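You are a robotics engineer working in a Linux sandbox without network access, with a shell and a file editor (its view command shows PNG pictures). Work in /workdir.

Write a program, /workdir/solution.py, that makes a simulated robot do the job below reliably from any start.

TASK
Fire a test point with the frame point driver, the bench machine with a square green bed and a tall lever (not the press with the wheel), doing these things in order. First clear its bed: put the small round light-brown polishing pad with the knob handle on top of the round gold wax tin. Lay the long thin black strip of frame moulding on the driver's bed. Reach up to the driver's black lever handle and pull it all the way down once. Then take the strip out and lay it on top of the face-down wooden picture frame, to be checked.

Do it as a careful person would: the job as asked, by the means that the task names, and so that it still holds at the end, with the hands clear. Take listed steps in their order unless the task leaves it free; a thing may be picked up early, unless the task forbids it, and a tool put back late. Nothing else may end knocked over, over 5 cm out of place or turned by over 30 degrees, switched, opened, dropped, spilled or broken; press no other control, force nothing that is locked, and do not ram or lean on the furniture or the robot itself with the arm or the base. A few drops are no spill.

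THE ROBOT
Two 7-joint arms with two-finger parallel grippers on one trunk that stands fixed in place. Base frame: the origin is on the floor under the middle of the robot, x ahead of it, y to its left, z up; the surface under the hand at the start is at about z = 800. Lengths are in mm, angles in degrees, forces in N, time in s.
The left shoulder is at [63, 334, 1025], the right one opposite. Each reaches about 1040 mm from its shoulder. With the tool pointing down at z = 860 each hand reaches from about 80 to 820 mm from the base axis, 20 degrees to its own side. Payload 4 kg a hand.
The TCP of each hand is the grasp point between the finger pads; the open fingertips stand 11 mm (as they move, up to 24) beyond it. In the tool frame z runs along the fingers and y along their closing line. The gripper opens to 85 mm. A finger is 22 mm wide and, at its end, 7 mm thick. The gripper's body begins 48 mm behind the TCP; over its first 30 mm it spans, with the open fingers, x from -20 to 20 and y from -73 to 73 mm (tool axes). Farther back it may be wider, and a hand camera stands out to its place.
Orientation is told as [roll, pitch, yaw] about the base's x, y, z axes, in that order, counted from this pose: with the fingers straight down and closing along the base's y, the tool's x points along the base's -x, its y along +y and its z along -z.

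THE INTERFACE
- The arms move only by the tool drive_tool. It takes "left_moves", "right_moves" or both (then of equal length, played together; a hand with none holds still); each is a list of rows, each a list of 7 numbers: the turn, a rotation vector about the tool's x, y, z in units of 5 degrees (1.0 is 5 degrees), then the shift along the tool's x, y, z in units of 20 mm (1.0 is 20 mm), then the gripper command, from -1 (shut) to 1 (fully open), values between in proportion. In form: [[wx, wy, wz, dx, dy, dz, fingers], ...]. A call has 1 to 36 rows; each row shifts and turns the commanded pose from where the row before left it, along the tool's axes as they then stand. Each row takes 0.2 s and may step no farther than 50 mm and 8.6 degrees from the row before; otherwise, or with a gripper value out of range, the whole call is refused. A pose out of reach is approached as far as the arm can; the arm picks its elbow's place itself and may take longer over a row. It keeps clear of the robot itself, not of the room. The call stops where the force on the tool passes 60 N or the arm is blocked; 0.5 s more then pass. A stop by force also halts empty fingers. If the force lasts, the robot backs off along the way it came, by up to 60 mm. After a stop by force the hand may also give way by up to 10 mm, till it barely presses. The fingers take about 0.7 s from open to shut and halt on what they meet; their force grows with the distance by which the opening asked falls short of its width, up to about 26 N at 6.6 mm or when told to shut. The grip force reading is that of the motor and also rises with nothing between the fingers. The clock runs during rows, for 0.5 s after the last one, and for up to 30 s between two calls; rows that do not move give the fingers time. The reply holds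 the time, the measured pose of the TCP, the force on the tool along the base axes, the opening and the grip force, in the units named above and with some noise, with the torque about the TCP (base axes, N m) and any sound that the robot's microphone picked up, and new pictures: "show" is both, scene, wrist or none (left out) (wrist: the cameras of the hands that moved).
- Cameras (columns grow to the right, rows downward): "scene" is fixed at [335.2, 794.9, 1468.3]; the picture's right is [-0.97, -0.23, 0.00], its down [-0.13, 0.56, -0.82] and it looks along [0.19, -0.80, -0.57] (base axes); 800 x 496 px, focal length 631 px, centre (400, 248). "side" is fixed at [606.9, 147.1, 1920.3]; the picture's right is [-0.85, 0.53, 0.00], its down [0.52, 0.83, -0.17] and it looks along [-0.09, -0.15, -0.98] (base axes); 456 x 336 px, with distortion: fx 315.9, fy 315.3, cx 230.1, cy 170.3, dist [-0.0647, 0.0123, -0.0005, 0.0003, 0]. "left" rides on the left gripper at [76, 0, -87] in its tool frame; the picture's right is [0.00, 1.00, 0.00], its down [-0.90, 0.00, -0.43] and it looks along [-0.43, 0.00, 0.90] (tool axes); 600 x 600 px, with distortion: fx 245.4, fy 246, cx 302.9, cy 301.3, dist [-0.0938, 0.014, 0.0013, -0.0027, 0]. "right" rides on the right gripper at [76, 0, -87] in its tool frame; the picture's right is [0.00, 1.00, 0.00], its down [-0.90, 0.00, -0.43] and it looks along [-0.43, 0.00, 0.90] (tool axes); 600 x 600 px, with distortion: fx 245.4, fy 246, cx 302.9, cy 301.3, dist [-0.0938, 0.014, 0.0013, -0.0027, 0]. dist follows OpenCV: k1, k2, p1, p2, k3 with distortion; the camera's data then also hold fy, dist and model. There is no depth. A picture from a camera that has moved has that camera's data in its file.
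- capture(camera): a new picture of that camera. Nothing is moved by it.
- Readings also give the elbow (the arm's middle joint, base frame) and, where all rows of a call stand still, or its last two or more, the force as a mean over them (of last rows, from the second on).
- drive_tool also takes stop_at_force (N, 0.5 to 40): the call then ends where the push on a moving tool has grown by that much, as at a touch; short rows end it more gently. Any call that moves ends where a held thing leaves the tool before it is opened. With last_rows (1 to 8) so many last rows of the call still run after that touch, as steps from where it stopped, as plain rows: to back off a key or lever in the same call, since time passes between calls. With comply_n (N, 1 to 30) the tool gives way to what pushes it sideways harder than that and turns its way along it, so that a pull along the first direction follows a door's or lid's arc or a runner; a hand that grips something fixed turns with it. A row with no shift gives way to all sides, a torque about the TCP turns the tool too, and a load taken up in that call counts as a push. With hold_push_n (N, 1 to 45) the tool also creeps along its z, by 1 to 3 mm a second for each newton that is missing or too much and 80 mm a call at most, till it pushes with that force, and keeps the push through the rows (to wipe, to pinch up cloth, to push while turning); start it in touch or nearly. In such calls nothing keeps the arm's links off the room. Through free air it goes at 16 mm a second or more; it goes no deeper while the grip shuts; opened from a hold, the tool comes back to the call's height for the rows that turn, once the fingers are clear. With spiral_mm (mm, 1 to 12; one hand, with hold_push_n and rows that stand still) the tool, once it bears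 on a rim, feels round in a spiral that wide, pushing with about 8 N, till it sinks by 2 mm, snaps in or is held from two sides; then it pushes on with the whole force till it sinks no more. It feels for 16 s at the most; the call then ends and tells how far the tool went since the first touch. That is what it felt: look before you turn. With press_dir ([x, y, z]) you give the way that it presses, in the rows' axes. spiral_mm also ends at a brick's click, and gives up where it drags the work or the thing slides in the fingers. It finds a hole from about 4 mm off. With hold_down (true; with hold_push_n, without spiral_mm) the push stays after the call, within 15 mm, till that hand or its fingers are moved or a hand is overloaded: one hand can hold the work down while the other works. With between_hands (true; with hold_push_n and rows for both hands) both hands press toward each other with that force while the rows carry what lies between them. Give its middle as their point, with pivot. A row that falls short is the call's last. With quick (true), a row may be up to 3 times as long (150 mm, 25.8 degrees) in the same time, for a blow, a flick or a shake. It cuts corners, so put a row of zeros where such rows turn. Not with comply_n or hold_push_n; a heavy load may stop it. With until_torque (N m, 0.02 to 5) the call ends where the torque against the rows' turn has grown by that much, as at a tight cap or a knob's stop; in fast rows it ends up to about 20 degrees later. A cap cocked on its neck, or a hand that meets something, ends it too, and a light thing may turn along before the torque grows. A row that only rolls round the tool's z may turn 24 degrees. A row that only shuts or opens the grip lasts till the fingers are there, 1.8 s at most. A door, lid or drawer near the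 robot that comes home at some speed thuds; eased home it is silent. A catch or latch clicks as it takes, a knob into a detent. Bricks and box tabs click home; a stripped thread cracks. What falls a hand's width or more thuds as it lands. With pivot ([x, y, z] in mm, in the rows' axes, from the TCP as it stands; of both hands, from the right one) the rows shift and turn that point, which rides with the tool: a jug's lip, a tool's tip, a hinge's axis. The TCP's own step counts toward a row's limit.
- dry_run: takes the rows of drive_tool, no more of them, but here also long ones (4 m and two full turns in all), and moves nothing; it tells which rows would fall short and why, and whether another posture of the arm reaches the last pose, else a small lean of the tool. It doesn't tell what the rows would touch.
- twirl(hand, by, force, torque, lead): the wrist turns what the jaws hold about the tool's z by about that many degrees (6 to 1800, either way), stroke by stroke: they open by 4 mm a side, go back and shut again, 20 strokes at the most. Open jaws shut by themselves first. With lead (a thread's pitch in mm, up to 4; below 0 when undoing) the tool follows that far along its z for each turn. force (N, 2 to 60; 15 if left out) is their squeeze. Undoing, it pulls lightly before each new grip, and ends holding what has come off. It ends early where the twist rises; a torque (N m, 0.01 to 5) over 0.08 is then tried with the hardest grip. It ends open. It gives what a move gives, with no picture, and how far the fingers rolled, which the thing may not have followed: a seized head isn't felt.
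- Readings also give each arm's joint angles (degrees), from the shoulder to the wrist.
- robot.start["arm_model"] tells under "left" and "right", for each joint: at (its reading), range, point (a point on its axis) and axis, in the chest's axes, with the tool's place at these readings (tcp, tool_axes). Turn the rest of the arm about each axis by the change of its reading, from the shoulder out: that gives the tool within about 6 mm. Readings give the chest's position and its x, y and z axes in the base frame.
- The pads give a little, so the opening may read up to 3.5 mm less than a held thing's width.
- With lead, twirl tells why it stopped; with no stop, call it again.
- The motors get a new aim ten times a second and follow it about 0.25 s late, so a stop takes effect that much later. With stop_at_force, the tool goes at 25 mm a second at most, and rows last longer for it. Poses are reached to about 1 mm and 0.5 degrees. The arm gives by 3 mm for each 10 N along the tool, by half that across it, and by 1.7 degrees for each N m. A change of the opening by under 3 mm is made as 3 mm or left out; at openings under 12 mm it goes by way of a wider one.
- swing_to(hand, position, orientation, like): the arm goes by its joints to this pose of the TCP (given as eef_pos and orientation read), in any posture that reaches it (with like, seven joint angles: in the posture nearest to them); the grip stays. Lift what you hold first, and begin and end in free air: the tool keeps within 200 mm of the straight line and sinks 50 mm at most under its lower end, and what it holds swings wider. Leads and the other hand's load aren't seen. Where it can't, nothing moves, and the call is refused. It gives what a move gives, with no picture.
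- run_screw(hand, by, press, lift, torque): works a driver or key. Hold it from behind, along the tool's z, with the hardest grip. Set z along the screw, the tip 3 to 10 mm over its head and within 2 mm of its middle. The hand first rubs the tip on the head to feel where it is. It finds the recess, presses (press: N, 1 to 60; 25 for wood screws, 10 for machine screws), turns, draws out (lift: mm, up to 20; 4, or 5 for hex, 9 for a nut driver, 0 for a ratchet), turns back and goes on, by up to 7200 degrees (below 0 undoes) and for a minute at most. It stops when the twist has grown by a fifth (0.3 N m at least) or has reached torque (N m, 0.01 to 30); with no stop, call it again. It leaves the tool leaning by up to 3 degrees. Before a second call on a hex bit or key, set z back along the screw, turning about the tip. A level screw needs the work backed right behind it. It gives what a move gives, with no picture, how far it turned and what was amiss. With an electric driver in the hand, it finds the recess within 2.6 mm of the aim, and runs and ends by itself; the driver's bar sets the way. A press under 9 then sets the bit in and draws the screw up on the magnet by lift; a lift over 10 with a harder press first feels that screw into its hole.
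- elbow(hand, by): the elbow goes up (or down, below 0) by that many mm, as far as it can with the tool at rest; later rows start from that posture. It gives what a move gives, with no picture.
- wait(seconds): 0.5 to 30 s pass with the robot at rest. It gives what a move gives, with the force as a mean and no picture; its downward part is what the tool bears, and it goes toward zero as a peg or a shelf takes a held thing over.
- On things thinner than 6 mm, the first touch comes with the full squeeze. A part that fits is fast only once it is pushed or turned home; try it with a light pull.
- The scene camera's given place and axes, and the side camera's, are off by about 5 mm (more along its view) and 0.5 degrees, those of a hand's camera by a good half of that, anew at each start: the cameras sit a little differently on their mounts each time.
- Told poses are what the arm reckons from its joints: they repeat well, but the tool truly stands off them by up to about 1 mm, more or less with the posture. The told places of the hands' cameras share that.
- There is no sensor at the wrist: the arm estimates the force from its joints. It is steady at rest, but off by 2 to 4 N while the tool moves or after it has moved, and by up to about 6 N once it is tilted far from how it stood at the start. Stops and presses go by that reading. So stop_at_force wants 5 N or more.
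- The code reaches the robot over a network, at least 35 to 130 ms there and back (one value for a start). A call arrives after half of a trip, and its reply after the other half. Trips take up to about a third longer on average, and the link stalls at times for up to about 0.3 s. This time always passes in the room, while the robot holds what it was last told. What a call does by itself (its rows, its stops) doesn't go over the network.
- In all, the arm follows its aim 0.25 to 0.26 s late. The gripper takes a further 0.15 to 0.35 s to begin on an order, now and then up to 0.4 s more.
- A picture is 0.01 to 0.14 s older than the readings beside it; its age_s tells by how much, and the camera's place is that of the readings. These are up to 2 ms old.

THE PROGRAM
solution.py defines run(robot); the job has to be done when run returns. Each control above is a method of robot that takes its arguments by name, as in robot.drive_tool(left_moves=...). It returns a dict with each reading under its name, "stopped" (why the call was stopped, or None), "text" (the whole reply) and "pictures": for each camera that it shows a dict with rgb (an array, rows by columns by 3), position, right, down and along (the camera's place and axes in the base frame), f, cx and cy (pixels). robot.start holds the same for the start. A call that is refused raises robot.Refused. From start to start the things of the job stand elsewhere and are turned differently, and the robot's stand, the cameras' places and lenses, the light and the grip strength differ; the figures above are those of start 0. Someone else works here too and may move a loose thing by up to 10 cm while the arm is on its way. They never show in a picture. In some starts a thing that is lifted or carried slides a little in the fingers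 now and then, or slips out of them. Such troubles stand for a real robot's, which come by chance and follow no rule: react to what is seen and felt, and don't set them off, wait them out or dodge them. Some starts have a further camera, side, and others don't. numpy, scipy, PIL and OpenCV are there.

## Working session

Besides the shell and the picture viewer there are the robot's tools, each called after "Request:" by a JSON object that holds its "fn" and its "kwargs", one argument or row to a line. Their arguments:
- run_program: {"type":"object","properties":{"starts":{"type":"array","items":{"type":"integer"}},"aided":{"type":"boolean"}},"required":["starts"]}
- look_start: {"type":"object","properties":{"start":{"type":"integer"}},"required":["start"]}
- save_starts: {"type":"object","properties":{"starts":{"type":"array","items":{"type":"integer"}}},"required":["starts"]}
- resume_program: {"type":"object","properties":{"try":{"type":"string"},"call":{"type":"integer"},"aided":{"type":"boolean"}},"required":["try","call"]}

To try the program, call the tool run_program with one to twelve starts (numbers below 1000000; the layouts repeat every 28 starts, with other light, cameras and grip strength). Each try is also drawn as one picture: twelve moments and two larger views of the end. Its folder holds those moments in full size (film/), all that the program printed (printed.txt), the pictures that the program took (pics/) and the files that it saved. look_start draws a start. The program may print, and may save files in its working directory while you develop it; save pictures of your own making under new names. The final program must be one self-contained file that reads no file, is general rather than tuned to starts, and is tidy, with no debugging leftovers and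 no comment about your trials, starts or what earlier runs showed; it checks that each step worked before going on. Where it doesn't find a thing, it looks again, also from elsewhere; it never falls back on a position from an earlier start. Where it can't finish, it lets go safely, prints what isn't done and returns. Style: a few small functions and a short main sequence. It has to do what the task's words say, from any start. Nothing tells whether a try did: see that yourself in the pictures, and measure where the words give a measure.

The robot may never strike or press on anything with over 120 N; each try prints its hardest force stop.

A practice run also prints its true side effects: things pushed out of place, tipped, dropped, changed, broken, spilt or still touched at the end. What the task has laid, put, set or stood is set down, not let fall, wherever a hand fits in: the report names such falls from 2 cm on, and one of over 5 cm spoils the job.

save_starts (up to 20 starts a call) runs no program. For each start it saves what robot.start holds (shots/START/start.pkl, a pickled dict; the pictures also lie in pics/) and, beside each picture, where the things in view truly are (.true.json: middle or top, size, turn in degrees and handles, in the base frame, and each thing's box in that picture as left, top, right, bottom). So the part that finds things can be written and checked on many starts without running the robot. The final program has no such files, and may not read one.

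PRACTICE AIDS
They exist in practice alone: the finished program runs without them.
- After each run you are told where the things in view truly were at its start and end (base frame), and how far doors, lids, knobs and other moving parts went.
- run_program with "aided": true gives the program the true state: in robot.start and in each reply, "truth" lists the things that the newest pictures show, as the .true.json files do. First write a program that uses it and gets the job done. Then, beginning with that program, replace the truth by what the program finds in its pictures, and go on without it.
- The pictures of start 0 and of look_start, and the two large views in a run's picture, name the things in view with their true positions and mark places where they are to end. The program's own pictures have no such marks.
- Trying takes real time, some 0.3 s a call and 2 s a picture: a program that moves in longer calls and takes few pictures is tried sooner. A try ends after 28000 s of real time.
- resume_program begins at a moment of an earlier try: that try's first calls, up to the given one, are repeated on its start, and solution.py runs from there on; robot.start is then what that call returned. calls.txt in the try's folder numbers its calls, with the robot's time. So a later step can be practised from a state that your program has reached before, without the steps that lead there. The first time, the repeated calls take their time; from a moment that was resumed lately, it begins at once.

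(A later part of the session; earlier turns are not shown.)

```bash
cd /workdir; cat > tr.py <<'E'
import json,glob,pickle,sys
def truth(s):
    T={}
    for f in glob.glob(f'/workdir/shots/{s}/pics/*.true.json'):
        for t in json.load(open(f))['things']: T[t['name']]=t
    return T
def start(s): return pickle.load(open(f'/workdir/shots/{s}/start.pkl','rb'))
if __name__=='__main__':
  for s in range(40):
    T=truth(s); S=start(s)
    print(s,list(S['pictures']),S['left_eef_pos'],S['right_eef_pos'],S['chest position'],S['left_orientation'])
    for n,t in T.items(): print('    ',n,{k:v for k,v in t.items() if k not in('name','box','moves','tilt')})
E
python3 tr.py | head -200
```

```text
0 ['scene', 'right', 'left', 'side'] [359.3, 111.0, 1268.4] [339.5, -162.1, 1268.4] [-0.2, 0.0, 1025.0] [0.0, 0.0, 0.0]
     polishing pad {'centre': [460.0, -150.0, 847.0], 'size': [50.0, 50.0, 50.0], 'yaw': 90.0, 'foot_top_z': [822.0, 872.0]}
     wax tin {'centre': [830.0, -100.0, 808.0], 'size': [90.0, 90.0, 16.0], 'yaw': 90.0, 'foot_top_z': [800.0, 816.0]}
     moulding offcut {'centre': [648.0, 311.0, 808.0], 'size': [22.0, 297.0, 16.0], 'yaw': 90.0, 'foot_top_z': [800.0, 816.0]}
     frame point driver bed {'top': [519.0, -120.0, 822.0], 'size': [240.0, 168.0], 'yaw': -90.0}
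     frame point driver lever {'centre': [575.0, -120.0, 1050.0], 'handles': [[555.0, -120.0, 1111.0]], 'axis': [0.0, -1.0, 0.0], 'pivot': [620.0, -120.0, 911.0], 'now': -0.0, 'shut_open': [0.0, 62.0]}
     face-down frame {'centre': [450.0, 150.0, 808.0], 'size': [200.0, 160.0, 16.0], 'yaw': -88.0, 'foot_top_z': [800.0, 816.0]}
1 ['scene', 'right', 'left', 'side'] [352.1, 132.1, 1268.3] [321.0, -196.4, 1268.5] [-0.1, -0.2, 1024.8] [0.0, 0.0, 0.0]
     polishing pad {'centre': [460.0, -200.0, 847.0], 'size': [50.0, 50.0, 50.0], 'yaw': 90.0, 'foot_top_z': [822.0, 872.0]}
     wax tin {'centre': [830.0, -150.0, 808.0], 'size': [90.0, 90.0, 16.0], 'yaw': 90.0, 'foot_top_z': [800.0, 816.0]}
     moulding offcut {'centre': [648.0, 261.0, 808.0], 'size': [22.0, 297.0, 16.0], 'yaw': 90.0, 'foot_top_z': [800.0, 816.0]}
     frame point driver bed {'top': [519.0, -170.0, 822.0], 'size': [240.0, 168.0], 'yaw': -90.0}
     frame point driver lever {'centre': [575.0, -170.0, 1050.0], 'handles': [[555.0, -170.0, 1111.0]], 'axis': [0.0, -1.0, 0.0], 'pivot': [620.0, -170.0, 911.0], 'now': -0.0, 'shut_open': [0.0, 62.0]}
     face-down frame {'centre': [450.0, 100.0, 808.0], 'size': [200.0, 160.0, 16.0], 'yaw': -88.0, 'foot_top_z': [800.0, 816.0]}
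2 ['scene', 'right', 'left', 'side'] [353.7, 129.0, 1268.3] [339.8, -161.6, 1267.7] [-0.2, 0.0, 1025.0] [0.0, 0.0, 0.0]
     polishing pad {'centre': [460.0, -150.0, 847.0], 'size': [50.0, 50.0, 50.0], 'yaw': 90.0, 'foot_top_z': [822.0, 872.0]}
     wax tin {'centre': [830.0, -100.0, 808.0], 'size': [90.0, 90.0, 16.0], 'yaw': 90.0, 'foot_top_z': [800.0, 816.0]}
     moulding offcut {'centre': [648.0, 311.0, 808.0], 'size': [22.0, 297.0, 16.0], 'yaw': 90.0, 'foot_top_z': [800.0, 816.0]}
     frame point driver bed {'top': [519.0, -120.0, 822.0], 'size': [240.0, 168.0], 'yaw': -90.0}
     frame point driver lever {'centre': [575.0, -120.0, 1050.0], 'handles': [[555.0, -120.0, 1111.0]], 'axis': [0.0, -1.0, 0.0], 'pivot': [620.0, -120.0, 911.0], 'now': -0.0, 'shut_open': [0.0, 62.0]}
     face-down frame {'centre': [450.0, 150.0, 808.0], 'size': [200.0, 160.0, 16.0], 'yaw': -88.0, 'foot_top_z': [800.0, 816.0]}
3 ['scene', 'right', 'left', 'side'] [367.6, 78.0, 1267.4] [305.9, -219.2, 1268.0] [-0.0, -0.0, 1024.9] [-0.4, -0.4, 0.0]
     polishing pad {'centre': [410.0, -250.0, 847.0], 'size': [50.0, 50.0, 50.0], 'yaw': 90.0, 'foot_top_z': [822.0, 872.0]}
     wax tin {'centre': [780.0, -200.0, 808.0], 'size': [90.0, 90.0, 16.0], 'yaw': 90.0, 'foot_top_z': [800.0, 816.0]}
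     moulding offcut {'centre': [598.0, 211.0, 808.0], 'size': [22.0, 297.0, 16.0], 'yaw': 90.0, 'foot_top_z': [800.0, 816.0]}
     frame point driver bed {'top': [469.0, -220.0, 822.0], 'size': [240.0, 168.0], 'yaw': -90.0}
     frame point driver lever {'centre': [525.0, -220.0, 1050.0], 'handles': [[505.0, -220.0, 1111.0]], 'axis': [0.0, -1.0, 0.0], 'pivot': [570.0, -220.0, 911.0], 'now': -0.0, 'shut_open': [0.0, 62.0]}
     face-down frame {'centre': [400.0, 50.0, 808.0], 'size': [200.0, 160.0, 16.0], 'yaw': -88.0, 'foot_top_z': [800.0, 816.0]}
4 ['scene', 'right', 'left', 'side'] [374.3, 335.7, 1129.4] [315.9, -204.1, 1268.2] [-0.2, -0.1, 1024.8] [0.0, -0.2, -0.1]
     polishing pad {'centre': [460.0, -300.0, 847.0], 'size': [50.0, 50.0, 50.0], 'yaw': 90.0, 'foot_top_z': [822.0, 872.0]}
     wax tin {'centre': [830.0, -250.0, 808.0], 'size': [90.0, 90.0, 16.0], 'yaw': 90.0, 'foot_top_z': [800.0, 816.0]}
     moulding offcut {'centre': [648.0, 161.0, 808.0], 'size': [22.0, 297.0, 16.0], 'yaw': 90.0, 'foot_top_z': [800.0, 816.0]}
     frame point driver bed {'top': [519.0, -270.0, 822.0], 'size': [240.0, 168.0], 'yaw': -90.0}
     frame point driver lever {'centre': [575.0, -270.0, 1050.0], 'handles': [[555.0, -270.0, 1111.0]], 'axis': [0.0, -1.0, 0.0], 'pivot': [620.0, -270.0, 911.0], 'now': -0.0, 'shut_open': [0.0, 62.0]}
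     face-down frame {'centre': [450.0, 0.0, 808.0], 'size': [200.0, 160.0, 16.0], 'yaw': -88.0, 'foot_top_z': [800.0, 816.0]}
     bag sealer arm {'centre': [524.0, 538.0, 959.0], 'handles': [[466.0, 538.0, 1018.0]], 'axis': [0.0, -1.0, 0.0], 'pivot': [660.0, 540.0, 881.0], 'now': -0.0, 'shut_open': [0.0, 28.0]}
     bag sealer power switch {'centre': [450.0, 492.0, 870.0], 'handles': [[440.0, 492.0, 873.0]], 'axis': [0.0, -1.0, 0.0], 'pivot': [450.0, 492.0, 869.0], 'now': -7.0, 'shut_open': [-7.0, 7.0]}
     warped book {'centre': [690.0, 280.0, 815.0], 'size': [130.0, 190.0, 30.0], 'yaw': -86.0, 'foot_top_z': [800.0, 830.0]}
     bag sealer {'centre': [530.0, 580.0, 847.0], 'size': [220.0, 300.0, 95.0], 'yaw': -90.0, 'foot_top_z': [800.0, 895.0]}
5 ['scene', 'right', 'left', 'side'] [373.5, 335.5, 1129.4] [294.4, -234.3, 1268.3] [-0.0, -0.0, 1024.9] [0.0, 0.0, 0.0]
     polishing pad {'centre': [510.0, -300.0, 847.0], 'size': [50.0, 50.0, 50.0], 'yaw': 90.0, 'foot_top_z': [822.0, 872.0]}
     wax tin {'centre': [880.0, -250.0, 808.0], 'size': [90.0, 90.0, 16.0], 'yaw': 90.0, 'foot_top_z': [800.0, 816.0]}
     moulding offcut {'centre': [698.0, 161.0, 808.0], 'size': [22.0, 297.0, 16.0], 'yaw': 90.0, 'foot_top_z': [800.0, 816.0]}
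     frame point driver bed {'top': [569.0, -270.0, 822.0], 'size': [240.0, 168.0], 'yaw': -90.0}
     frame point driver lever {'centre': [625.0, -270.0, 1050.0], 'handles': [[605.0, -270.0, 1111.0]], 'axis': [0.0, -1.0, 0.0], 'pivot': [670.0, -270.0, 911.0], 'now': -0.0, 'shut_open': [0.0, 62.0]}
     face-down frame {'centre': [500.0, 0.0, 808.0], 'size': [200.0, 160.0, 16.0], 'yaw': -88.0, 'foot_top_z': [800.0, 816.0]}
     bag sealer power switch {'centre': [500.0, 492.0, 870.0], 'handles': [[490.0, 492.0, 873.0]], 'axis': [0.0, -1.0, 0.0], 'pivot': [500.0, 492.0, 869.0], 'now': -7.0, 'shut_open': [-7.0, 7.0]}
     bag sealer arm {'centre': [574.0, 538.0, 959.0], 'handles': [[516.0, 538.0, 1018.0]], 'axis': [0.0, -1.0, 0.0], 'pivot': [710.0, 540.0, 881.0], 'now': -0.0, 'shut_open': [0.0, 28.0]}
     warped book {'centre': [520.0, 280.0, 815.0], 'size': [130.0, 190.0, 30.0], 'yaw': -90.0, 'foot_top_z': [800.0, 830.0]}
     bag sealer {'centre': [580.0, 580.0, 847.0], 'size': [220.0, 300.0, 95.0], 'yaw': -90.0, 'foot_top_z': [800.0, 895.0]}
6 ['scene', 'right', 'left', 'side'] [364.6, 92.4, 1268.1] [343.6, -151.5, 1268.5] [0.0, 0.1, 1024.9] [-0.2, -0.1, 0.1]
     polishing pad {'centre': [410.0, -200.0, 847.0], 'size': [50.0, 50.0, 50.0], 'yaw': 90.0, 'foot_top_z': [822.0, 872.0]}
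     wax tin {'centre': [780.0, -150.0, 808.0], 'size': [90.0, 90.0, 16.0], 'yaw': 90.0, 'foot_top_z': [800.0, 816.0]}
     moulding offcut {'centre': [598.0, 261.0, 808.0], 'size': [22.0, 297.0, 16.0], 'yaw': 90.0, 'foot_top_z': [800.0, 816.0]}
     frame point driver bed {'top': [469.0, -170.0, 822.0], 'size': [240.0, 168.0], 'yaw': -90.0}
     frame point driver lever {'centre': [525.0, -170.0, 1050.0], 'handles': [[505.0, -170.0, 1111.0]], 'axis': [0.0, -1.0, 0.0], 'pivot': [570.0, -170.0, 911.0], 'now': -0.0, 'shut_open': [0.0, 62.0]}
     face-down frame {'centre': [400.0, 100.0, 808.0], 'size': [200.0, 160.0, 16.0], 'yaw': -88.0, 'foot_top_z': [800.0, 816.0]}
     frame point driver ram {'centre': [532.0, -170.0, 863.0], 'axis': [0.0, 0.0, -1.0], 'now': -0.0, 'shut_open': [0.0, 30.0]}
7 ['scene', 'right', 'left', 'side'] [374.1, 334.9, 1128.9] [330.7, -179.9, 1268.4] [0.0, 0.0, 1024.8] [0.0, -0.1, 0.0]
     polishing pad {'centre': [410.0, -250.0, 847.0], 'size': [50.0, 50.0, 50.0], 'yaw': 90.0, 'foot_top_z': [822.0, 872.0]}
     wax tin {'centre': [780.0, -200.0, 808.0], 'size': [90.0, 90.0, 16.0], 'yaw': 90.0, 'foot_top_z': [800.0, 816.0]}
     moulding offcut {'centre': [598.0, 211.0, 808.0], 'size': [22.0, 297.0, 16.0], 'yaw': 90.0, 'foot_top_z': [800.0, 816.0]}
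     frame point driver bed {'top': [469.0, -220.0, 822.0], 'size': [240.0, 168.0], 'yaw': -90.0}
     frame point driver lever {'centre': [525.0, -220.0, 1050.0], 'handles': [[505.0, -220.0, 1111.0]], 'axis': [0.0, -1.0, 0.0], 'pivot': [570.0, -220.0, 911.0], 'now': -0.0, 'shut_open': [0.0, 62.0]}
     face-down frame {'centre': [400.0, 50.0, 808.0], 'size': [200.0, 160.0, 16.0], 'yaw': -88.0, 'foot_top_z': [800.0, 816.0]}
     warped book {'centre': [640.0, 330.0, 815.0], 'size': [130.0, 190.0, 30.0], 'yaw': -86.0, 'foot_top_z': [800.0, 830.0]}
     bag sealer arm {'centre': [474.0, 588.0, 959.0], 'handles': [[416.0, 588.0, 1018.0]], 'axis': [0.0, -1.0, 0.0], 'pivot': [610.0, 590.0, 881.0], 'now': -0.0, 'shut_open': [0.0, 28.0]}
     bag sealer power switch {'centre': [400.0, 542.0, 870.0], 'handles': [[390.0, 542.0, 873.0]], 'axis': [0.0, -1.0, 0.0], 'pivot': [400.0, 542.0, 869.0], 'now': -7.0, 'shut_open': [-7.0, 7.0]}
     bag sealer {'centre': [480.0, 630.0, 847.0], 'size': [220.0, 300.0, 95.0], 'yaw': -90.0, 'foot_top_z': [800.0, 895.0]}
8 ['scene', 'right', 'left', 'side'] [361.5, 104.5, 1268.6] [301.0, -226.4, 1268.2] [-0.0, 0.1, 1024.8] [0.0, 0.0, 0.0]
     polishing pad {'centre': [360.0, -250.0, 847.0], 'size': [50.0, 50.0, 50.0], 'yaw': 90.0, 'foot_top_z': [822.0, 872.0]}
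     wax tin {'centre': [730.0, -200.0, 808.0], 'size': [90.0, 90.0, 16.0], 'yaw': 90.0, 'foot_top_z': [800.0, 816.0]}
     moulding offcut {'centre': [548.0, 211.0, 808.0], 'size': [22.0, 297.0, 16.0], 'yaw': 90.0, 'foot_top_z': [800.0, 816.0]}
     frame point driver bed {'top': [419.0, -220.0, 822.0], 'size': [240.0, 168.0], 'yaw': -90.0}
     frame point driver lever {'centre': [475.0, -220.0, 1050.0], 'handles': [[455.0, -220.0, 1111.0]], 'axis': [0.0, -1.0, 0.0], 'pivot': [520.0, -220.0, 911.0], 'now': -0.0, 'shut_open': [0.0, 62.0]}
     face-down frame {'centre': [350.0, 50.0, 808.0], 'size': [200.0, 160.0, 16.0], 'yaw': -88.0, 'foot_top_z': [800.0, 816.0]}
     frame point driver ram {'centre': [482.0, -220.0, 863.0], 'axis': [0.0, 0.0, -1.0], 'now': -0.0, 'shut_open': [0.0, 30.0]}
9 ['scene', 'right', 'left', 'side'] [362.8, 98.8, 1268.1] [301.3, -225.0, 1268.1] [0.0, -0.0, 1024.6] [0.0, 0.0, 0.0]
     polishing pad {'centre': [410.0, -250.0, 847.0], 'size': [50.0, 50.0, 50.0], 'yaw': 90.0, 'foot_top_z': [822.0, 872.0]}
     wax tin {'centre': [780.0, -200.0, 808.0], 'size': [90.0, 90.0, 16.0], 'yaw': 90.0, 'foot_top_z': [800.0, 816.0]}
     moulding offcut {'centre': [598.0, 211.0, 808.0], 'size': [22.0, 297.0, 16.0], 'yaw': 90.0, 'foot_top_z': [800.0, 816.0]}
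     frame point driver bed {'top': [469.0, -220.0, 822.0], 'size': [240.0, 168.0], 'yaw': -90.0}
     frame point driver lever {'centre': [525.0, -220.0, 1050.0], 'handles': [[505.0, -220.0, 1111.0]], 'axis': [0.0, -1.0, 0.0], 'pivot': [570.0, -220.0, 911.0], 'now': -0.0, 'shut_open': [0.0, 62.0]}
     face-down frame {'centre': [400.0, 50.0, 808.0], 'size': [200.0, 160.0, 16.0], 'yaw': -88.0, 'foot_top_z': [800.0, 816.0]}
10 ['scene', 'right', 'left', 'side'] [362.3, 101.3, 1268.5] [309.1, -215.4, 1268.5] [-0.0, -0.0, 1024.7] [0.0, 0.0, 0.1]
     polishing pad {'centre': [410.0, -250.0, 847.0], 'size': [50.0, 50.0, 50.0], 'yaw': 90.0, 'foot_top_z': [822.0, 872.0]}
     wax tin {'centre': [780.0, -200.0, 808.0], 'size': [90.0, 90.0, 16.0], 'yaw': 90.0, 'foot_top_z': [800.0, 816.0]}
     moulding offcut {'centre': [598.0, 211.0, 808.0], 'size': [22.0, 297.0, 16.0], 'yaw': 90.0, 'foot_top_z': [800.0, 816.0]}
     frame point driver bed {'top': [469.0, -220.0, 822.0], 'size': [240.0, 168.0], 'yaw': -90.0}
     frame point driver lever {'centre': [525.0, -220.0, 1050.0], 'handles': [[505.0, -220.0, 1111.0]], 'axis': [0.0, -1.0, 0.0], 'pivot': [570.0, -220.0, 911.0], 'now': -0.0, 'shut_open': [0.0, 62.0]}
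     face-down frame {'centre': [400.0, 50.0, 808.0], 'size': [200.0, 160.0, 16.0], 'yaw': -88.0, 'foot_top_z': [800.0, 816.0]}
11 ['scene', 'right', 'left', 'side'] [360.0, 108.9, 1268.3] [309.8, -213.5, 1268.2] [-0.0, 0.1, 1024.9] [0.0, 0.0, 0.0]
     polishing pad {'centre': [410.0, -250.0, 847.0], 'size': [50.0, 50.0, 50.0], 'yaw': 90.0, 'foot_top_z': [822.0, 872.0]}
     wax tin {'centre': [780.0, -200.0, 808.0], 'size': [90.0, 90.0, 16.0], 'yaw': 90.0, 'foot_top_z': [800.0, 816.0]}
     moulding offcut {'centre': [598.0, 211.0, 808.0], 'size': [22.0, 297.0, 16.0], 'yaw': 90.0, 'foot_top_z': [800.0, 816.0]}
     frame point driver bed {'top': [469.0, -220.0, 822.0], 'size': [240.0, 168.0], 'yaw': -90.0}
     frame point driver lever {'centre': [525.0, -220.0, 1050.0], 'handles': [[505.0, -220.0, 1111.0]], 'axis': [0.0, -1.0, 0.0], 'pivot': [570.0, -220.0, 911.0], 'now': -0.0, 'shut_open': [0.0, 62.0]}
     face-down frame {'centre': [400.0, 50.0, 808.0], 'size': [200.0, 160.0, 16.0], 'yaw': -88.0, 'foot_top_z': [800.0, 816.0]}
12 ['scene', 'right', 'left', 'side'] [362.6, 98.7, 1268.3] [299.7, -227.2, 1267.4] [-0.2, -0.0, 1024.7] [0.0, 0.0, 0.0]
     polishing pad {'centre': [360.0, -250.0, 847.0], 'size': [50.0, 50.0, 50.0], 'yaw': 90.0, 'foot_top_z': [822.0, 872.0]}
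     wax tin {'centre': [730.0, -200.0, 808.0], 'size': [90.0, 90.0, 16.0], 'yaw': 90.0, 'foot_top_z': [800.0, 816.0]}
     moulding offcut {'centre': [548.0, 211.0, 808.0], 'size': [22.0, 297.0, 16.0], 'yaw': 90.0, 'foot_top_z': [800.0, 816.0]}
     frame point driver bed {'top': [419.0, -220.0, 822.0], 'size': [240.0, 168.0], 'yaw': -90.0}
     frame point driver lever {'centre': [475.0, -220.0, 1050.0], 'handles': [[455.0, -220.0, 1111.0]], 'axis': [0.0, -1.0, 0.0], 'pivot': [520.0, -220.0, 911.0], 'now': -0.0, 'shut_open': [0.0, 62.0]}
     face-down frame {'centre': [350.0, 50.0, 808.0], 'size': [200.0, 160.0, 16.0], 'yaw': -88.0, 'foot_top_z': [800.0, 816.0]}
     frame point driver ram {'centre': [482.0, -220.0, 863.0], 'axis': [0.0, 0.0, -1.0], 'now': -0.0, 'shut_open': [0.0, 30.0]}
13 ['scene', 'right', 'left', 'side'] [362.1, 100.9, 1268.0] [317.7, -201.8, 1267.6] [-0.0, -0.1, 1024.9] [0.0, 0.0, 0.0]
     polishing pad {'centre': [360.0, -250.0, 847.0], 'size': [50.0, 50.0, 50.0], 'yaw': 90.0, 'foot_top_z': [822.0, 872.0]}
     wax tin {'centre': [730.0, -200.0, 808.0], 'size': [90.0, 90.0, 16.0], 'yaw': 90.0, 'foot_top_z': [800.0, 816.0]}
     moulding offcut {'centre': [548.0, 211.0, 808.0], 'size': [22.0, 297.0, 16.0], 'yaw': 90.0, 'foot_top_z': [800.0, 816.0]}
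     frame point driver bed {'top': [419.0, -220.0, 822.0], 'size': [240.0, 168.0], 'yaw': -90.0}
     frame point driver lever {'centre': [475.0, -220.0, 1050.0], 'handles': [[455.0, -220.0, 1111.0]], 'axis': [0.0, -1.0, 0.0], 'pivot': [520.0, -220.0, 911.0], 'now': -0.0, 'shut_open': [0.0, 62.0]}
     face-down frame {'centre': [350.0, 50.0, 808.0], 'size': [200.0, 160.0, 16.0], 'yaw': -88.0, 'foot_top_z': [800.0, 816.0]}
     frame point driver ram {'centre': [482.0, -220.0, 863.0], 'axis': [0.0, 0.0, -1.0], 'now': -0.0, 'shut_open': [0.0, 30.0]}
14 ['scene', 'right', 'left', 'side'] [373.2, 335.8, 1129.5] [311.7, -209.8, 1268.2] [0.0, 0.1, 1024.8] [0.0, 0.0, 0.1]
     polishing pad {'centre': [510.0, -300.0, 847.0], 'size': [50.0, 50.0, 50.0], 'yaw': 90.0, 'foot_top_z': [822.0, 872.0]}
     wax tin {'centre': [880.0, -250.0, 808.0], 'size': [90.0, 90.0, 16.0], 'yaw': 90.0, 'foot_top_z': [800.0, 816.0]}
     moulding offcut {'centre': [698.0, 161.0, 808.0], 'size': [22.0, 297.0, 16.0], 'yaw': 90.0, 'foot_top_z': [800.0, 816.0]}
     frame point driver bed {'top': [569.0, -270.0, 822.0], 'size': [240.0, 168.0], 'yaw': -90.0}
     frame point driver lever {'centre': [625.0, -270.0, 1050.0], 'handles': [[605.0, -270.0, 1111.0]], 'axis': [0.0, -1.0, 0.0], 'pivot': [670.0, -270.0, 911.0], 'now': -0.0, 'shut_open': [0.0, 62.0]}
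     face-down frame {'centre': [500.0, 0.0, 808.0], 'size': [200.0, 160.0, 16.0], 'yaw': -88.0, 'foot_top_z': [800.0, 816.0]}
     bag sealer power switch {'centre': [500.0, 492.0, 870.0], 'handles': [[490.0, 492.0, 873.0]], 'axis': [0.0, -1.0, 0.0], 'pivot': [500.0, 492.0, 869.0], 'now': -7.0, 'shut_open': [-7.0, 7.0]}
     bag sealer arm {'centre': [574.0, 538.0, 959.0], 'handles': [[516.0, 538.0, 1018.0]], 'axis': [0.0, -1.0, 0.0], 'pivot': [710.0, 540.0, 881.0], 'now': -0.0, 'shut_open': [0.0, 28.0]}
     warped book {'centre': [520.0, 280.0, 815.0], 'size': [130.0, 190.0, 30.0], 'yaw': -90.0, 'foot_top_z': [800.0, 830.0]}
     bag sealer {'centre': [580.0, 580.0, 847.0], 'size': [220.0, 300.0, 95.0], 'yaw': -90.0, 'foot_top_z': [800.0, 895.0]}
15 ['scene', 'right', 'left', 'side'] [373.4, 335.6, 1129.2] [298.8, -228.1, 1268.1] [-0.0, -0.0, 1024.7] [0.0, 0.0, 0.0]
     polishing pad {'centre': [510.0, -350.0, 847.0], 'size': [50.0, 50.0, 50.0], 'yaw': 90.0, 'foot_top_z': [822.0, 872.0]}
     wax tin {'centre': [880.0, -300.0, 808.0], 'size': [90.0, 90.0, 16.0], 'yaw': 90.0, 'foot_top_z': [800.0, 816.0]}
     moulding offcut {'centre': [698.0, 111.0, 808.0], 'size': [22.0, 297.0, 16.0], 'yaw': 90.0, 'foot_top_z': [800.0, 816.0]}
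     frame point driver bed {'top': [569.0, -320.0, 822.0], 'size': [240.0, 168.0], 'yaw': -90.0}
     frame point driver lever {'centre': [625.0, -320.0, 1050.0], 'handles': [[605.0, -320.0, 1111.0]], 'axis': [0.0, -1.0, 0.0], 'pivot': [670.0, -320.0, 911.0], 'now': -0.0, 'shut_open': [0.0, 62.0]}
     face-down frame {'centre': [500.0, -50.0, 808.0], 'size': [200.0, 160.0, 16.0], 'yaw': -88.0, 'foot_top_z': [800.0, 816.0]}
     bag sealer arm {'centre': [574.0, 488.0, 959.0], 'handles': [[516.0, 488.0, 1018.0]], 'axis': [0.0, -1.0, 0.0], 'pivot': [710.0, 490.0, 881.0], 'now': -0.0, 'shut_open': [0.0, 28.0]}
     bag sealer power switch {'centre': [500.0, 442.0, 870.0], 'handles': [[490.0, 442.0, 873.0]], 'axis': [0.0, -1.0, 0.0], 'pivot': [500.0, 442.0, 869.0], 'now': -7.0, 'shut_open': [-7.0, 7.0]}
     warped book {'centre': [520.0, 230.0, 815.0], 'size': [130.0, 190.0, 30.0], 'yaw': -90.0, 'foot_top_z': [800.0, 830.0]}
     bag sealer {'centre': [580.0, 530.0, 847.0], 'size': [220.0, 300.0, 95.0], 'yaw': -90.0, 'foot_top_z': [800.0, 895.0]}
16 ['scene', 'right', 'left', 'side'] [338.0, 165.0, 1268.3] [357.7, -116.5, 1268.6] [-0.1, -0.1, 1024.9] [0.0, 0.0, 0.0]
     polishing pad {'centre': [410.0, -150.0, 847.0], 'size': [50.0, 50.0, 50.0], 'yaw': 90.0, 'foot_top_z': [822.0, 872.0]}
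     wax tin {'centre': [780.0, -100.0, 808.0], 'size': [90.0, 90.0, 16.0], 'yaw': 90.0, 'foot_top_z': [800.0, 816.0]}
     moulding offcut {'centre': [598.0, 311.0, 808.0], 'size': [22.0, 297.0, 16.0], 'yaw': 90.0, 'foot_top_z': [800.0, 816.0]}
     frame point driver bed {'top': [469.0, -120.0, 822.0], 'size': [240.0, 168.0], 'yaw': -90.0}
     frame point driver lever {'centre': [525.0, -120.0, 1050.0], 'handles': [[505.0, -120.0, 1111.0]], 'axis': [0.0, -1.0, 0.0], 'pivot': [570.0, -120.0, 911.0], 'now': -0.0, 'shut_open': [0.0, 62.0]}
     face-down frame {'centre': [400.0, 150.0, 808.0], 'size': [200.0, 160.0, 16.0], 'yaw': -88.0, 'foot_top_z': [800.0, 816.0]}
     frame point driver ram {'centre': [532.0, -120.0, 863.0], 'axis': [0.0, 0.0, -1.0], 'now': -0.0, 'shut_open': [0.0, 30.0]}
17 ['scene', 'right', 'left', 'side'] [360.9, 106.2, 1268.4] [316.7, -203.8, 1267.9] [0.0, 0.2, 1024.9] [0.0, -0.1, -0.1]
     polishing pad {'centre': [460.0, -250.0, 847.0], 'size': [50.0, 50.0, 50.0], 'yaw': 90.0, 'foot_top_z': [822.0, 872.0]}
     wax tin {'centre': [830.0, -200.0, 808.0], 'size': [90.0, 90.0, 16.0], 'yaw': 90.0, 'foot_top_z': [800.0, 816.0]}
     moulding offcut {'centre': [648.0, 211.0, 808.0], 'size': [22.0, 297.0, 16.0], 'yaw': 90.0, 'foot_top_z': [800.0, 816.0]}
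     frame point driver bed {'top': [519.0, -220.0, 822.0], 'size': [240.0, 168.0], 'yaw': -90.0}
     frame point driver lever {'centre': [575.0, -220.0, 1050.0], 'handles': [[555.0, -220.0, 1111.0]], 'axis': [0.0, -1.0, 0.0], 'pivot': [620.0, -220.0, 911.0], 'now': -0.0, 'shut_open': [0.0, 62.0]}
     face-down frame {'centre': [450.0, 50.0, 808.0], 'size': [200.0, 160.0, 16.0], 'yaw': -88.0, 'foot_top_z': [800.0, 816.0]}
18 ['scene', 'right', 'left', 'side'] [373.7, 335.4, 1129.6] [318.7, -199.5, 1268.2] [-0.1, 0.0, 1024.7] [0.0, -0.1, 0.0]
     polishing pad {'centre': [360.0, -250.0, 847.0], 'size': [50.0, 50.0, 50.0], 'yaw': 90.0, 'foot_top_z': [822.0, 872.0]}
     wax tin {'centre': [730.0, -200.0, 808.0], 'size': [90.0, 90.0, 16.0], 'yaw': 90.0, 'foot_top_z': [800.0, 816.0]}
     moulding offcut {'centre': [548.0, 211.0, 808.0], 'size': [22.0, 297.0, 16.0], 'yaw': 90.0, 'foot_top_z': [800.0, 816.0]}
     frame point driver bed {'top': [419.0, -220.0, 822.0], 'size': [240.0, 168.0], 'yaw': -90.0}
     frame point driver lever {'centre': [475.0, -220.0, 1050.0], 'handles': [[455.0, -220.0, 1111.0]], 'axis': [0.0, -1.0, 0.0], 'pivot': [520.0, -220.0, 911.0], 'now': -0.0, 'shut_open': [0.0, 62.0]}
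     face-down frame {'centre': [350.0, 50.0, 808.0], 'size': [200.0, 160.0, 16.0], 'yaw': -88.0, 'foot_top_z': [800.0, 816.0]}
     bag sealer arm {'centre': [424.0, 588.0, 959.0], 'handles': [[366.0, 588.0, 1018.0]], 'axis': [0.0, -1.0, 0.0], 'pivot': [560.0, 590.0, 881.0], 'now': -0.0, 'shut_open': [0.0, 28.0]}
     warped book {'centre': [590.0, 330.0, 815.0], 'size': [130.0, 190.0, 30.0], 'yaw': -86.0, 'foot_top_z': [800.0, 830.0]}
     bag sealer power switch {'centre': [350.0, 542.0, 870.0], 'handles': [[340.0, 542.0, 873.0]], 'axis': [0.0, -1.0, 0.0], 'pivot': [350.0, 542.0, 869.0], 'now': -7.0, 'shut_open': [-7.0, 7.0]}
     bag sealer {'centre': [430.0, 630.0, 847.0], 'size': [220.0, 300.0, 95.0], 'yaw': -90.0, 'foot_top_z': [800.0, 895.0]}
     frame point driver ram {'centre': [482.0, -220.0, 863.0], 'axis': [0.0, 0.0, -1.0], 'now': -0.0, 'shut_open': [0.0, 30.0]}
19 ['scene', 'right', 'left', 'side'] [361.7, 103.0, 1268.4] [311.5, -211.0, 1267.8] [-0.1, -0.0, 1024.7] [0.0, 0.0, 0.0]
     polishing pad {'centre': [410.0, -200.0, 847.0], 'size': [50.0, 50.0, 50.0], 'yaw': 90.0, 'foot_top_z': [822.0, 872.0]}
     wax tin {'centre': [780.0, -150.0, 808.0], 'size': [90.0, 90.0, 16.0], 'yaw': 90.0, 'foot_top_z': [800.0, 816.0]}
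     moulding offcut {'centre': [598.0, 261.0, 808.0], 'size': [22.0, 297.0, 16.0], 'yaw': 90.0, 'foot_top_z': [800.0, 816.0]}
     frame point driver bed {'top': [469.0, -170.0, 822.0], 'size': [240.0, 168.0], 'yaw': -90.0}
     frame point driver lever {'centre': [525.0, -170.0, 1050.0], 'handles': [[505.0, -170.0, 1111.0]], 'axis': [0.0, -1.0, 0.0], 'pivot': [570.0, -170.0, 911.0], 'now': -0.0, 'shut_open': [0.0, 62.0]}
     face-down frame {'centre': [400.0, 100.0, 808.0], 'size': [200.0, 160.0, 16.0], 'yaw': -88.0, 'foot_top_z': [800.0, 816.0]}
     book press wheel {'centre': [460.0, -557.0, 1024.0], 'handles': [[460.0, -635.0, 1065.0]], 'axis': [0.0, 0.0, -1.0], 'pivot': [460.0, -550.0, 1020.0], 'now': 0.0, 'shut_open': [0.0, 1800.0]}
20 ['scene', 'right', 'left', 'side'] [364.0, 96.0, 1267.7] [288.9, -240.8, 1268.3] [0.1, 0.1, 1024.9] [0.0, 0.0, 0.1]
     polishing pad {'centre': [410.0, -250.0, 847.0], 'size': [50.0, 50.0, 50.0], 'yaw': 90.0, 'foot_top_z': [822.0, 872.0]}
     wax tin {'centre': [780.0, -200.0, 808.0], 'size': [90.0, 90.0, 16.0], 'yaw': 90.0, 'foot_top_z': [800.0, 816.0]}
     moulding offcut {'centre': [598.0, 211.0, 808.0], 'size': [22.0, 297.0, 16.0], 'yaw': 90.0, 'foot_top_z': [800.0, 816.0]}
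     frame point driver bed {'top': [469.0, -220.0, 822.0], 'size': [240.0, 168.0], 'yaw': -90.0}
     frame point driver lever {'centre': [525.0, -220.0, 1050.0], 'handles': [[505.0, -220.0, 1111.0]], 'axis': [0.0, -1.0, 0.0], 'pivot': [570.0, -220.0, 911.0], 'now': -0.0, 'shut_open': [0.0, 62.0]}
     face-down frame {'centre': [400.0, 50.0, 808.0], 'size': [200.0, 160.0, 16.0], 'yaw': -88.0, 'foot_top_z': [800.0, 816.0]}
21 ['scene', 'right', 'left', 'side'] [498.6, 335.9, 1129.9] [325.2, -189.6, 1268.4] [0.2, -0.0, 1024.9] [0.1, 0.0, 0.0]
     polishing pad {'centre': [410.0, -250.0, 847.0], 'size': [50.0, 50.0, 50.0], 'yaw': 90.0, 'foot_top_z': [822.0, 872.0]}
     wax tin {'centre': [780.0, -200.0, 808.0], 'size': [90.0, 90.0, 16.0], 'yaw': 90.0, 'foot_top_z': [800.0, 816.0]}
     moulding offcut {'centre': [598.0, 211.0, 808.0], 'size': [22.0, 297.0, 16.0], 'yaw': 90.0, 'foot_top_z': [800.0, 816.0]}
     frame point driver bed {'top': [469.0, -220.0, 822.0], 'size': [240.0, 168.0], 'yaw': -90.0}
     frame point driver lever {'centre': [525.0, -220.0, 1050.0], 'handles': [[505.0, -220.0, 1111.0]], 'axis': [0.0, -1.0, 0.0], 'pivot': [570.0, -220.0, 911.0], 'now': -0.0, 'shut_open': [0.0, 62.0]}
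     face-down frame {'centre': [400.0, 50.0, 808.0], 'size': [200.0, 160.0, 16.0], 'yaw': -88.0, 'foot_top_z': [800.0, 816.0]}
     bag sealer arm {'centre': [474.0, 588.0, 959.0], 'handles': [[416.0, 588.0, 1018.0]], 'axis': [0.0, -1.0, 0.0], 'pivot': [610.0, 590.0, 881.0], 'now': -0.0, 'shut_open': [0.0, 28.0]}
     warped book {'centre': [640.0, 330.0, 815.0], 'size': [130.0, 190.0, 30.0], 'yaw': -86.0, 'foot_top_z': [800.0, 830.0]}
     bag sealer power switch {'centre': [400.0, 542.0, 870.0], 'handles': [[390.0, 542.0, 873.0]], 'axis': [0.0, -1.0, 0.0], 'pivot': [400.0, 542.0, 869.0], 'now': -7.0, 'shut_open': [-7.0, 7.0]}
     bag sealer {'centre': [480.0, 630.0, 847.0], 'size': [220.0, 300.0, 95.0], 'yaw': -90.0, 'foot_top_z': [800.0, 895.0]}
     unmounted print {'centre': [805.0, 330.0, 800.0], 'size': [170.0, 110.0, 1.0], 'yaw': -87.0, 'foot_top_z': [800.0, 801.0]}
22 ['scene', 'right', 'left', 'side'] [359.9, 110.4, 1268.2] [312.1, -209.8, 1268.4] [0.0, 0.1, 1024.9] [0.0, 0.0, 0.0]
     polishing pad {'centre': [410.0, -250.0, 847.0], 'size': [50.0, 50.0, 50.0], 'yaw': 90.0, 'foot_top_z': [822.0, 872.0]}
     wax tin {'centre': [780.0, -200.0, 808.0], 'size': [90.0, 90.0, 16.0], 'yaw': 90.0, 'foot_top_z': [800.0, 816.0]}
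     moulding offcut {'centre': [598.0, 211.0, 808.0], 'size': [22.0, 297.0, 16.0], 'yaw': 90.0, 'foot_top_z': [800.0, 816.0]}
     frame point driver bed {'top': [469.0, -220.0, 822.0], 'size': [240.0, 168.0], 'yaw': -90.0}
     frame point driver lever {'centre': [525.0, -220.0, 1050.0], 'handles': [[505.0, -220.0, 1111.0]], 'axis': [0.0, -1.0, 0.0], 'pivot': [570.0, -220.0, 911.0], 'now': -0.0, 'shut_open': [0.0, 62.0]}
     face-down frame {'centre': [400.0, 50.0, 808.0], 'size': [200.0, 160.0, 16.0], 'yaw': -88.0, 'foot_top_z': [800.0, 816.0]}
23 ['scene', 'right', 'left', 'side'] [365.3, 92.0, 1268.1] [292.9, -236.3, 1268.6] [-0.0, -0.0, 1024.8] [-0.2, -0.2, 0.3]
     polishing pad {'centre': [510.0, -300.0, 847.0], 'size': [50.0, 50.0, 50.0], 'yaw': 90.0, 'foot_top_z': [822.0, 872.0]}
     wax tin {'centre': [880.0, -250.0, 808.0], 'size': [90.0, 90.0, 16.0], 'yaw': 90.0, 'foot_top_z': [800.0, 816.0]}Traceback (most recent call last):
  File "/workdir/tr.py", line 12, in <module>
    for n,t in T.items(): print('    ',n,{k:v for k,v in t.items() if k not in('name','box','moves','tilt')})
                          ~~~~~^^^^^^^^^^^^^^^^^^^^^^^^^^^^^^^^^^^^^^^^^^^^^^^^^^^^^^^^^^^^^^^^^^^^^^^^^^^^^^
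BrokenPipeError: [Errno 32] Broken pipe
```

```bash
cd /workdir; python3 -c "
from tr import *
import numpy as np
for s in range(40):
    T=truth(s); S=start(s)
    b=np.array(T['frame point driver bed']['top'])
    print(s,len(S['pictures']),b[:2].astype(int),T['frame point driver bed']['yaw'],[(tuple(int(x) for x in (np.array(T[n]['centre'])-b)[:2]),T[n]['yaw']) for n in ['polishing pad','wax tin','moulding offcut','face-down frame']],S['pictures']['scene']['position'].astype(int),int(S['left_eef_pos'][2]),int(S['right_eef_pos'][2]))
"
python3 -c "
from tr import *
import numpy as np,cv2
ims=[cv2.resize(start(s)['pictures']['scene']['rgb'][...,::-1],(480,298)) for s in range(16)]
cv2.imwrite('pics/m_scene.png',np.vstack([np.hstack(ims[i*4:i*4+4]) for i in range(4)]))
print({start(s)['pictures']['scene']['rgb'].shape for s in range(40)},{start(s)['pictures']['left']['rgb'].shape for s in range(40)},[start(s)['pictures']['left']['f'] for s in range(40)])
"
```

```text
0 4 [ 519 -120] -90.0 [((-59, -30), 90.0), ((311, 20), 90.0), ((129, 431), 90.0), ((-69, 270), -88.0)] [ 335  794 1468] 1268 1268
1 4 [ 519 -170] -90.0 [((-59, -30), 90.0), ((311, 20), 90.0), ((129, 431), 90.0), ((-69, 270), -88.0)] [ 633  779 1458] 1268 1268
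2 4 [ 519 -120] -90.0 [((-59, -30), 90.0), ((311, 20), 90.0), ((129, 431), 90.0), ((-69, 270), -88.0)] [ 800  602 1678] 1268 1267
3 4 [ 469 -220] -90.0 [((-59, -30), 90.0), ((311, 20), 90.0), ((129, 431), 90.0), ((-69, 270), -88.0)] [ 811  987 1667] 1267 1268
4 4 [ 519 -270] -90.0 [((-59, -30), 90.0), ((311, 20), 90.0), ((129, 431), 90.0), ((-69, 270), -88.0)] [ 842  634 1615] 1129 1268
5 4 [ 569 -270] -90.0 [((-59, -30), 90.0), ((311, 20), 90.0), ((129, 431), 90.0), ((-69, 270), -88.0)] [ 541 -786 1570] 1129 1268
6 4 [ 469 -170] -90.0 [((-59, -30), 90.0), ((311, 20), 90.0), ((129, 431), 90.0), ((-69, 270), -88.0)] [  95  648 1509] 1268 1268
7 4 [ 469 -220] -90.0 [((-59, -30), 90.0), ((311, 20), 90.0), ((129, 431), 90.0), ((-69, 270), -88.0)] [  62 -663 1505] 1128 1268
8 4 [ 419 -220] -90.0 [((-59, -30), 90.0), ((311, 20), 90.0), ((129, 431), 90.0), ((-69, 270), -88.0)] [ 654  478 1741] 1268 1268
9 4 [ 469 -220] -90.0 [((-59, -30), 90.0), ((311, 20), 90.0), ((129, 431), 90.0), ((-69, 270), -88.0)] [ 609 -740 1586] 1268 1268
10 4 [ 469 -220] -90.0 [((-59, -30), 90.0), ((311, 20), 90.0), ((129, 431), 90.0), ((-69, 270), -88.0)] [ 876  303 1771] 1268 1268
11 4 [ 469 -220] -90.0 [((-59, -30), 90.0), ((311, 20), 90.0), ((129, 431), 90.0), ((-69, 270), -88.0)] [ 763 -564 1714] 1268 1268
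12 4 [ 419 -220] -90.0 [((-59, -30), 90.0), ((311, 20), 90.0), ((129, 431), 90.0), ((-69, 270), -88.0)] [ 807  661 1467] 1268 1267
13 4 [ 419 -220] -90.0 [((-59, -30), 90.0), ((311, 20), 90.0), ((129, 431), 90.0), ((-69, 270), -88.0)] [ 617 -624 1695] 1268 1267
14 4 [ 569 -270] -90.0 [((-59, -30), 90.0), ((311, 20), 90.0), ((129, 431), 90.0), ((-69, 270), -88.0)] [ 890 -575 1725] 1129 1268
15 4 [ 569 -320] -90.0 [((-59, -30), 90.0), ((311, 20), 90.0), ((129, 431), 90.0), ((-69, 270), -88.0)] [ 896 -693 1657] 1129 1268
16 4 [ 469 -120] -90.0 [((-59, -30), 90.0), ((311, 20), 90.0), ((129, 431), 90.0), ((-69, 270), -88.0)] [ 867  416 1751] 1268 1268
17 4 [ 519 -220] -90.0 [((-59, -30), 90.0), ((311, 20), 90.0), ((129, 431), 90.0), ((-69, 270), -88.0)] [  29 -634 1478] 1268 1267
18 4 [ 419 -220] -90.0 [((-59, -30), 90.0), ((311, 20), 90.0), ((129, 431), 90.0), ((-69, 270), -88.0)] [ 662  542 1740] 1129 1268
19 4 [ 469 -170] -90.0 [((-59, -30), 90.0), ((311, 20), 90.0), ((129, 431), 90.0), ((-69, 270), -88.0)] [  388 -1033  1725] 1268 1267
20 4 [ 469 -220] -90.0 [((-59, -30), 90.0), ((311, 20), 90.0), ((129, 431), 90.0), ((-69, 270), -88.0)] [ 639 -570 1746] 1267 1268
21 4 [ 469 -220] -90.0 [((-59, -30), 90.0), ((311, 20), 90.0), ((129, 431), 90.0), ((-69, 270), -88.0)] [ 657 -708 1597] 1129 1268
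22 4 [ 469 -220] -90.0 [((-59, -30), 90.0), ((311, 20), 90.0), ((129, 431), 90.0), ((-69, 270), -88.0)] [ 817  525 1652] 1268 1268
23 4 [ 569 -270] -90.0 [((-59, -30), 90.0), ((311, 20), 90.0), ((129, 431), 90.0), ((-69, 270), -88.0)] [ 556 -865 1482] 1268 1268
24 4 [ 469 -220] -90.0 [((-59, -30), 90.0), ((311, 20), 90.0), ((129, 431), 90.0), ((-69, 270), -88.0)] [ 704  722 2053] 1129 1268
25 4 [ 519 -220] -90.0 [((-59, -30), 90.0), ((311, 20), 90.0), ((129, 431), 90.0), ((-69, 270), -88.0)] [ 904  491 1718] 1129 1268
26 4 [ 469 -270] -90.0 [((-59, -30), 90.0), ((311, 20), 90.0), ((129, 431), 90.0), ((-69, 270), -88.0)] [ 626 -754 1595] 1129 1268
27 4 [ 469 -320] -90.0 [((-59, -30), 90.0), ((311, 20), 90.0), ((129, 431), 90.0), ((-69, 270), -88.0)] [ 526 -834 1558] 1129 1268
28 4 [ 519 -120] -90.0 [((-59, -30), 90.0), ((311, 20), 90.0), ((129, 431), 90.0), ((-69, 270), -88.0)] [ 633 -671 1565] 1267 1268
29 4 [ 519 -170] -90.0 [((-59, -30), 90.0), ((311, 20), 90.0), ((129, 431), 90.0), ((-69, 270), -88.0)] [ 572 -553 1740] 1268 1268
30 4 [ 519 -120] -90.0 [((-59, -30), 90.0), ((311, 20), 90.0), ((129, 431), 90.0), ((-69, 270), -88.0)] [ 825 -662 2019] 1268 1268
31 4 [ 469 -220] -90.0 [((-59, -30), 90.0), ((311, 20), 90.0), ((129, 431), 90.0), ((-69, 270), -88.0)] [ 658  658 1575] 1268 1268
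32 4 [ 519 -270] -90.0 [((-59, -30), 90.0), ((311, 20), 90.0), ((129, 431), 90.0), ((-69, 270), -88.0)] [ 377 -815 1500] 1129 1268
33 4 [ 569 -270] -90.0 [((-59, -30), 90.0), ((311, 20), 90.0), ((129, 431), 90.0), ((-69, 270), -88.0)] [ 579  575 1744] 1129 1268
34 4 [ 469 -170] -90.0 [((-59, -30), 90.0), ((311, 20), 90.0), ((129, 431), 90.0), ((-69, 270), -88.0)] [ 672 -489 1764] 1267 1268
35 4 [ 469 -220] -90.0 [((-59, -30), 90.0), ((311, 20), 90.0), ((129, 431), 90.0), ((-69, 270), -88.0)] [ 635  740 1553] 1129 1268
36 4 [ 419 -220] -90.0 [((-59, -30), 90.0), ((311, 20), 90.0), ((129, 431), 90.0), ((-69, 270), -88.0)] [ 750 -426 1788] 1129 1268
37 4 [ 469 -220] -90.0 [((-59, -30), 90.0), ((311, 20), 90.0), ((129, 431), 90.0), ((-69, 270), -88.0)] [ 736  463 1786] 1129 1268
38 4 [ 469 -220] -90.0 [((-59, -30), 90.0), ((311, 20), 90.0), ((129, 431), 90.0), ((-69, 270), -88.0)] [ 550 -734 1604] 1268 1268
39 4 [ 469 -220] -90.0 [((-59, -30), 90.0), ((311, 20), 90.0), ((129, 431), 90.0), ((-69, 270), -88.0)] [ 473 -960 1865] 1129 1268
{(496, 800, 3)} {(600, 600, 3)} [245.4, 245.4, 245.4, 245.4, 245.4, 245.4, 245.4, 245.4, 245.4, 245.4, 245.4, 245.4, 245.4, 245.4, 245.4, 245.4, 245.4, 245.4, 245.4, 245.4, 245.4, 245.4, 245.4, 245.4, 245.4, 245.4, 245.4, 245.4, 245.4, 245.4, 245.4, 245.4, 245.4, 245.4, 245.4, 245.4, 245.4, 245.4, 245.4, 245.4]
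```

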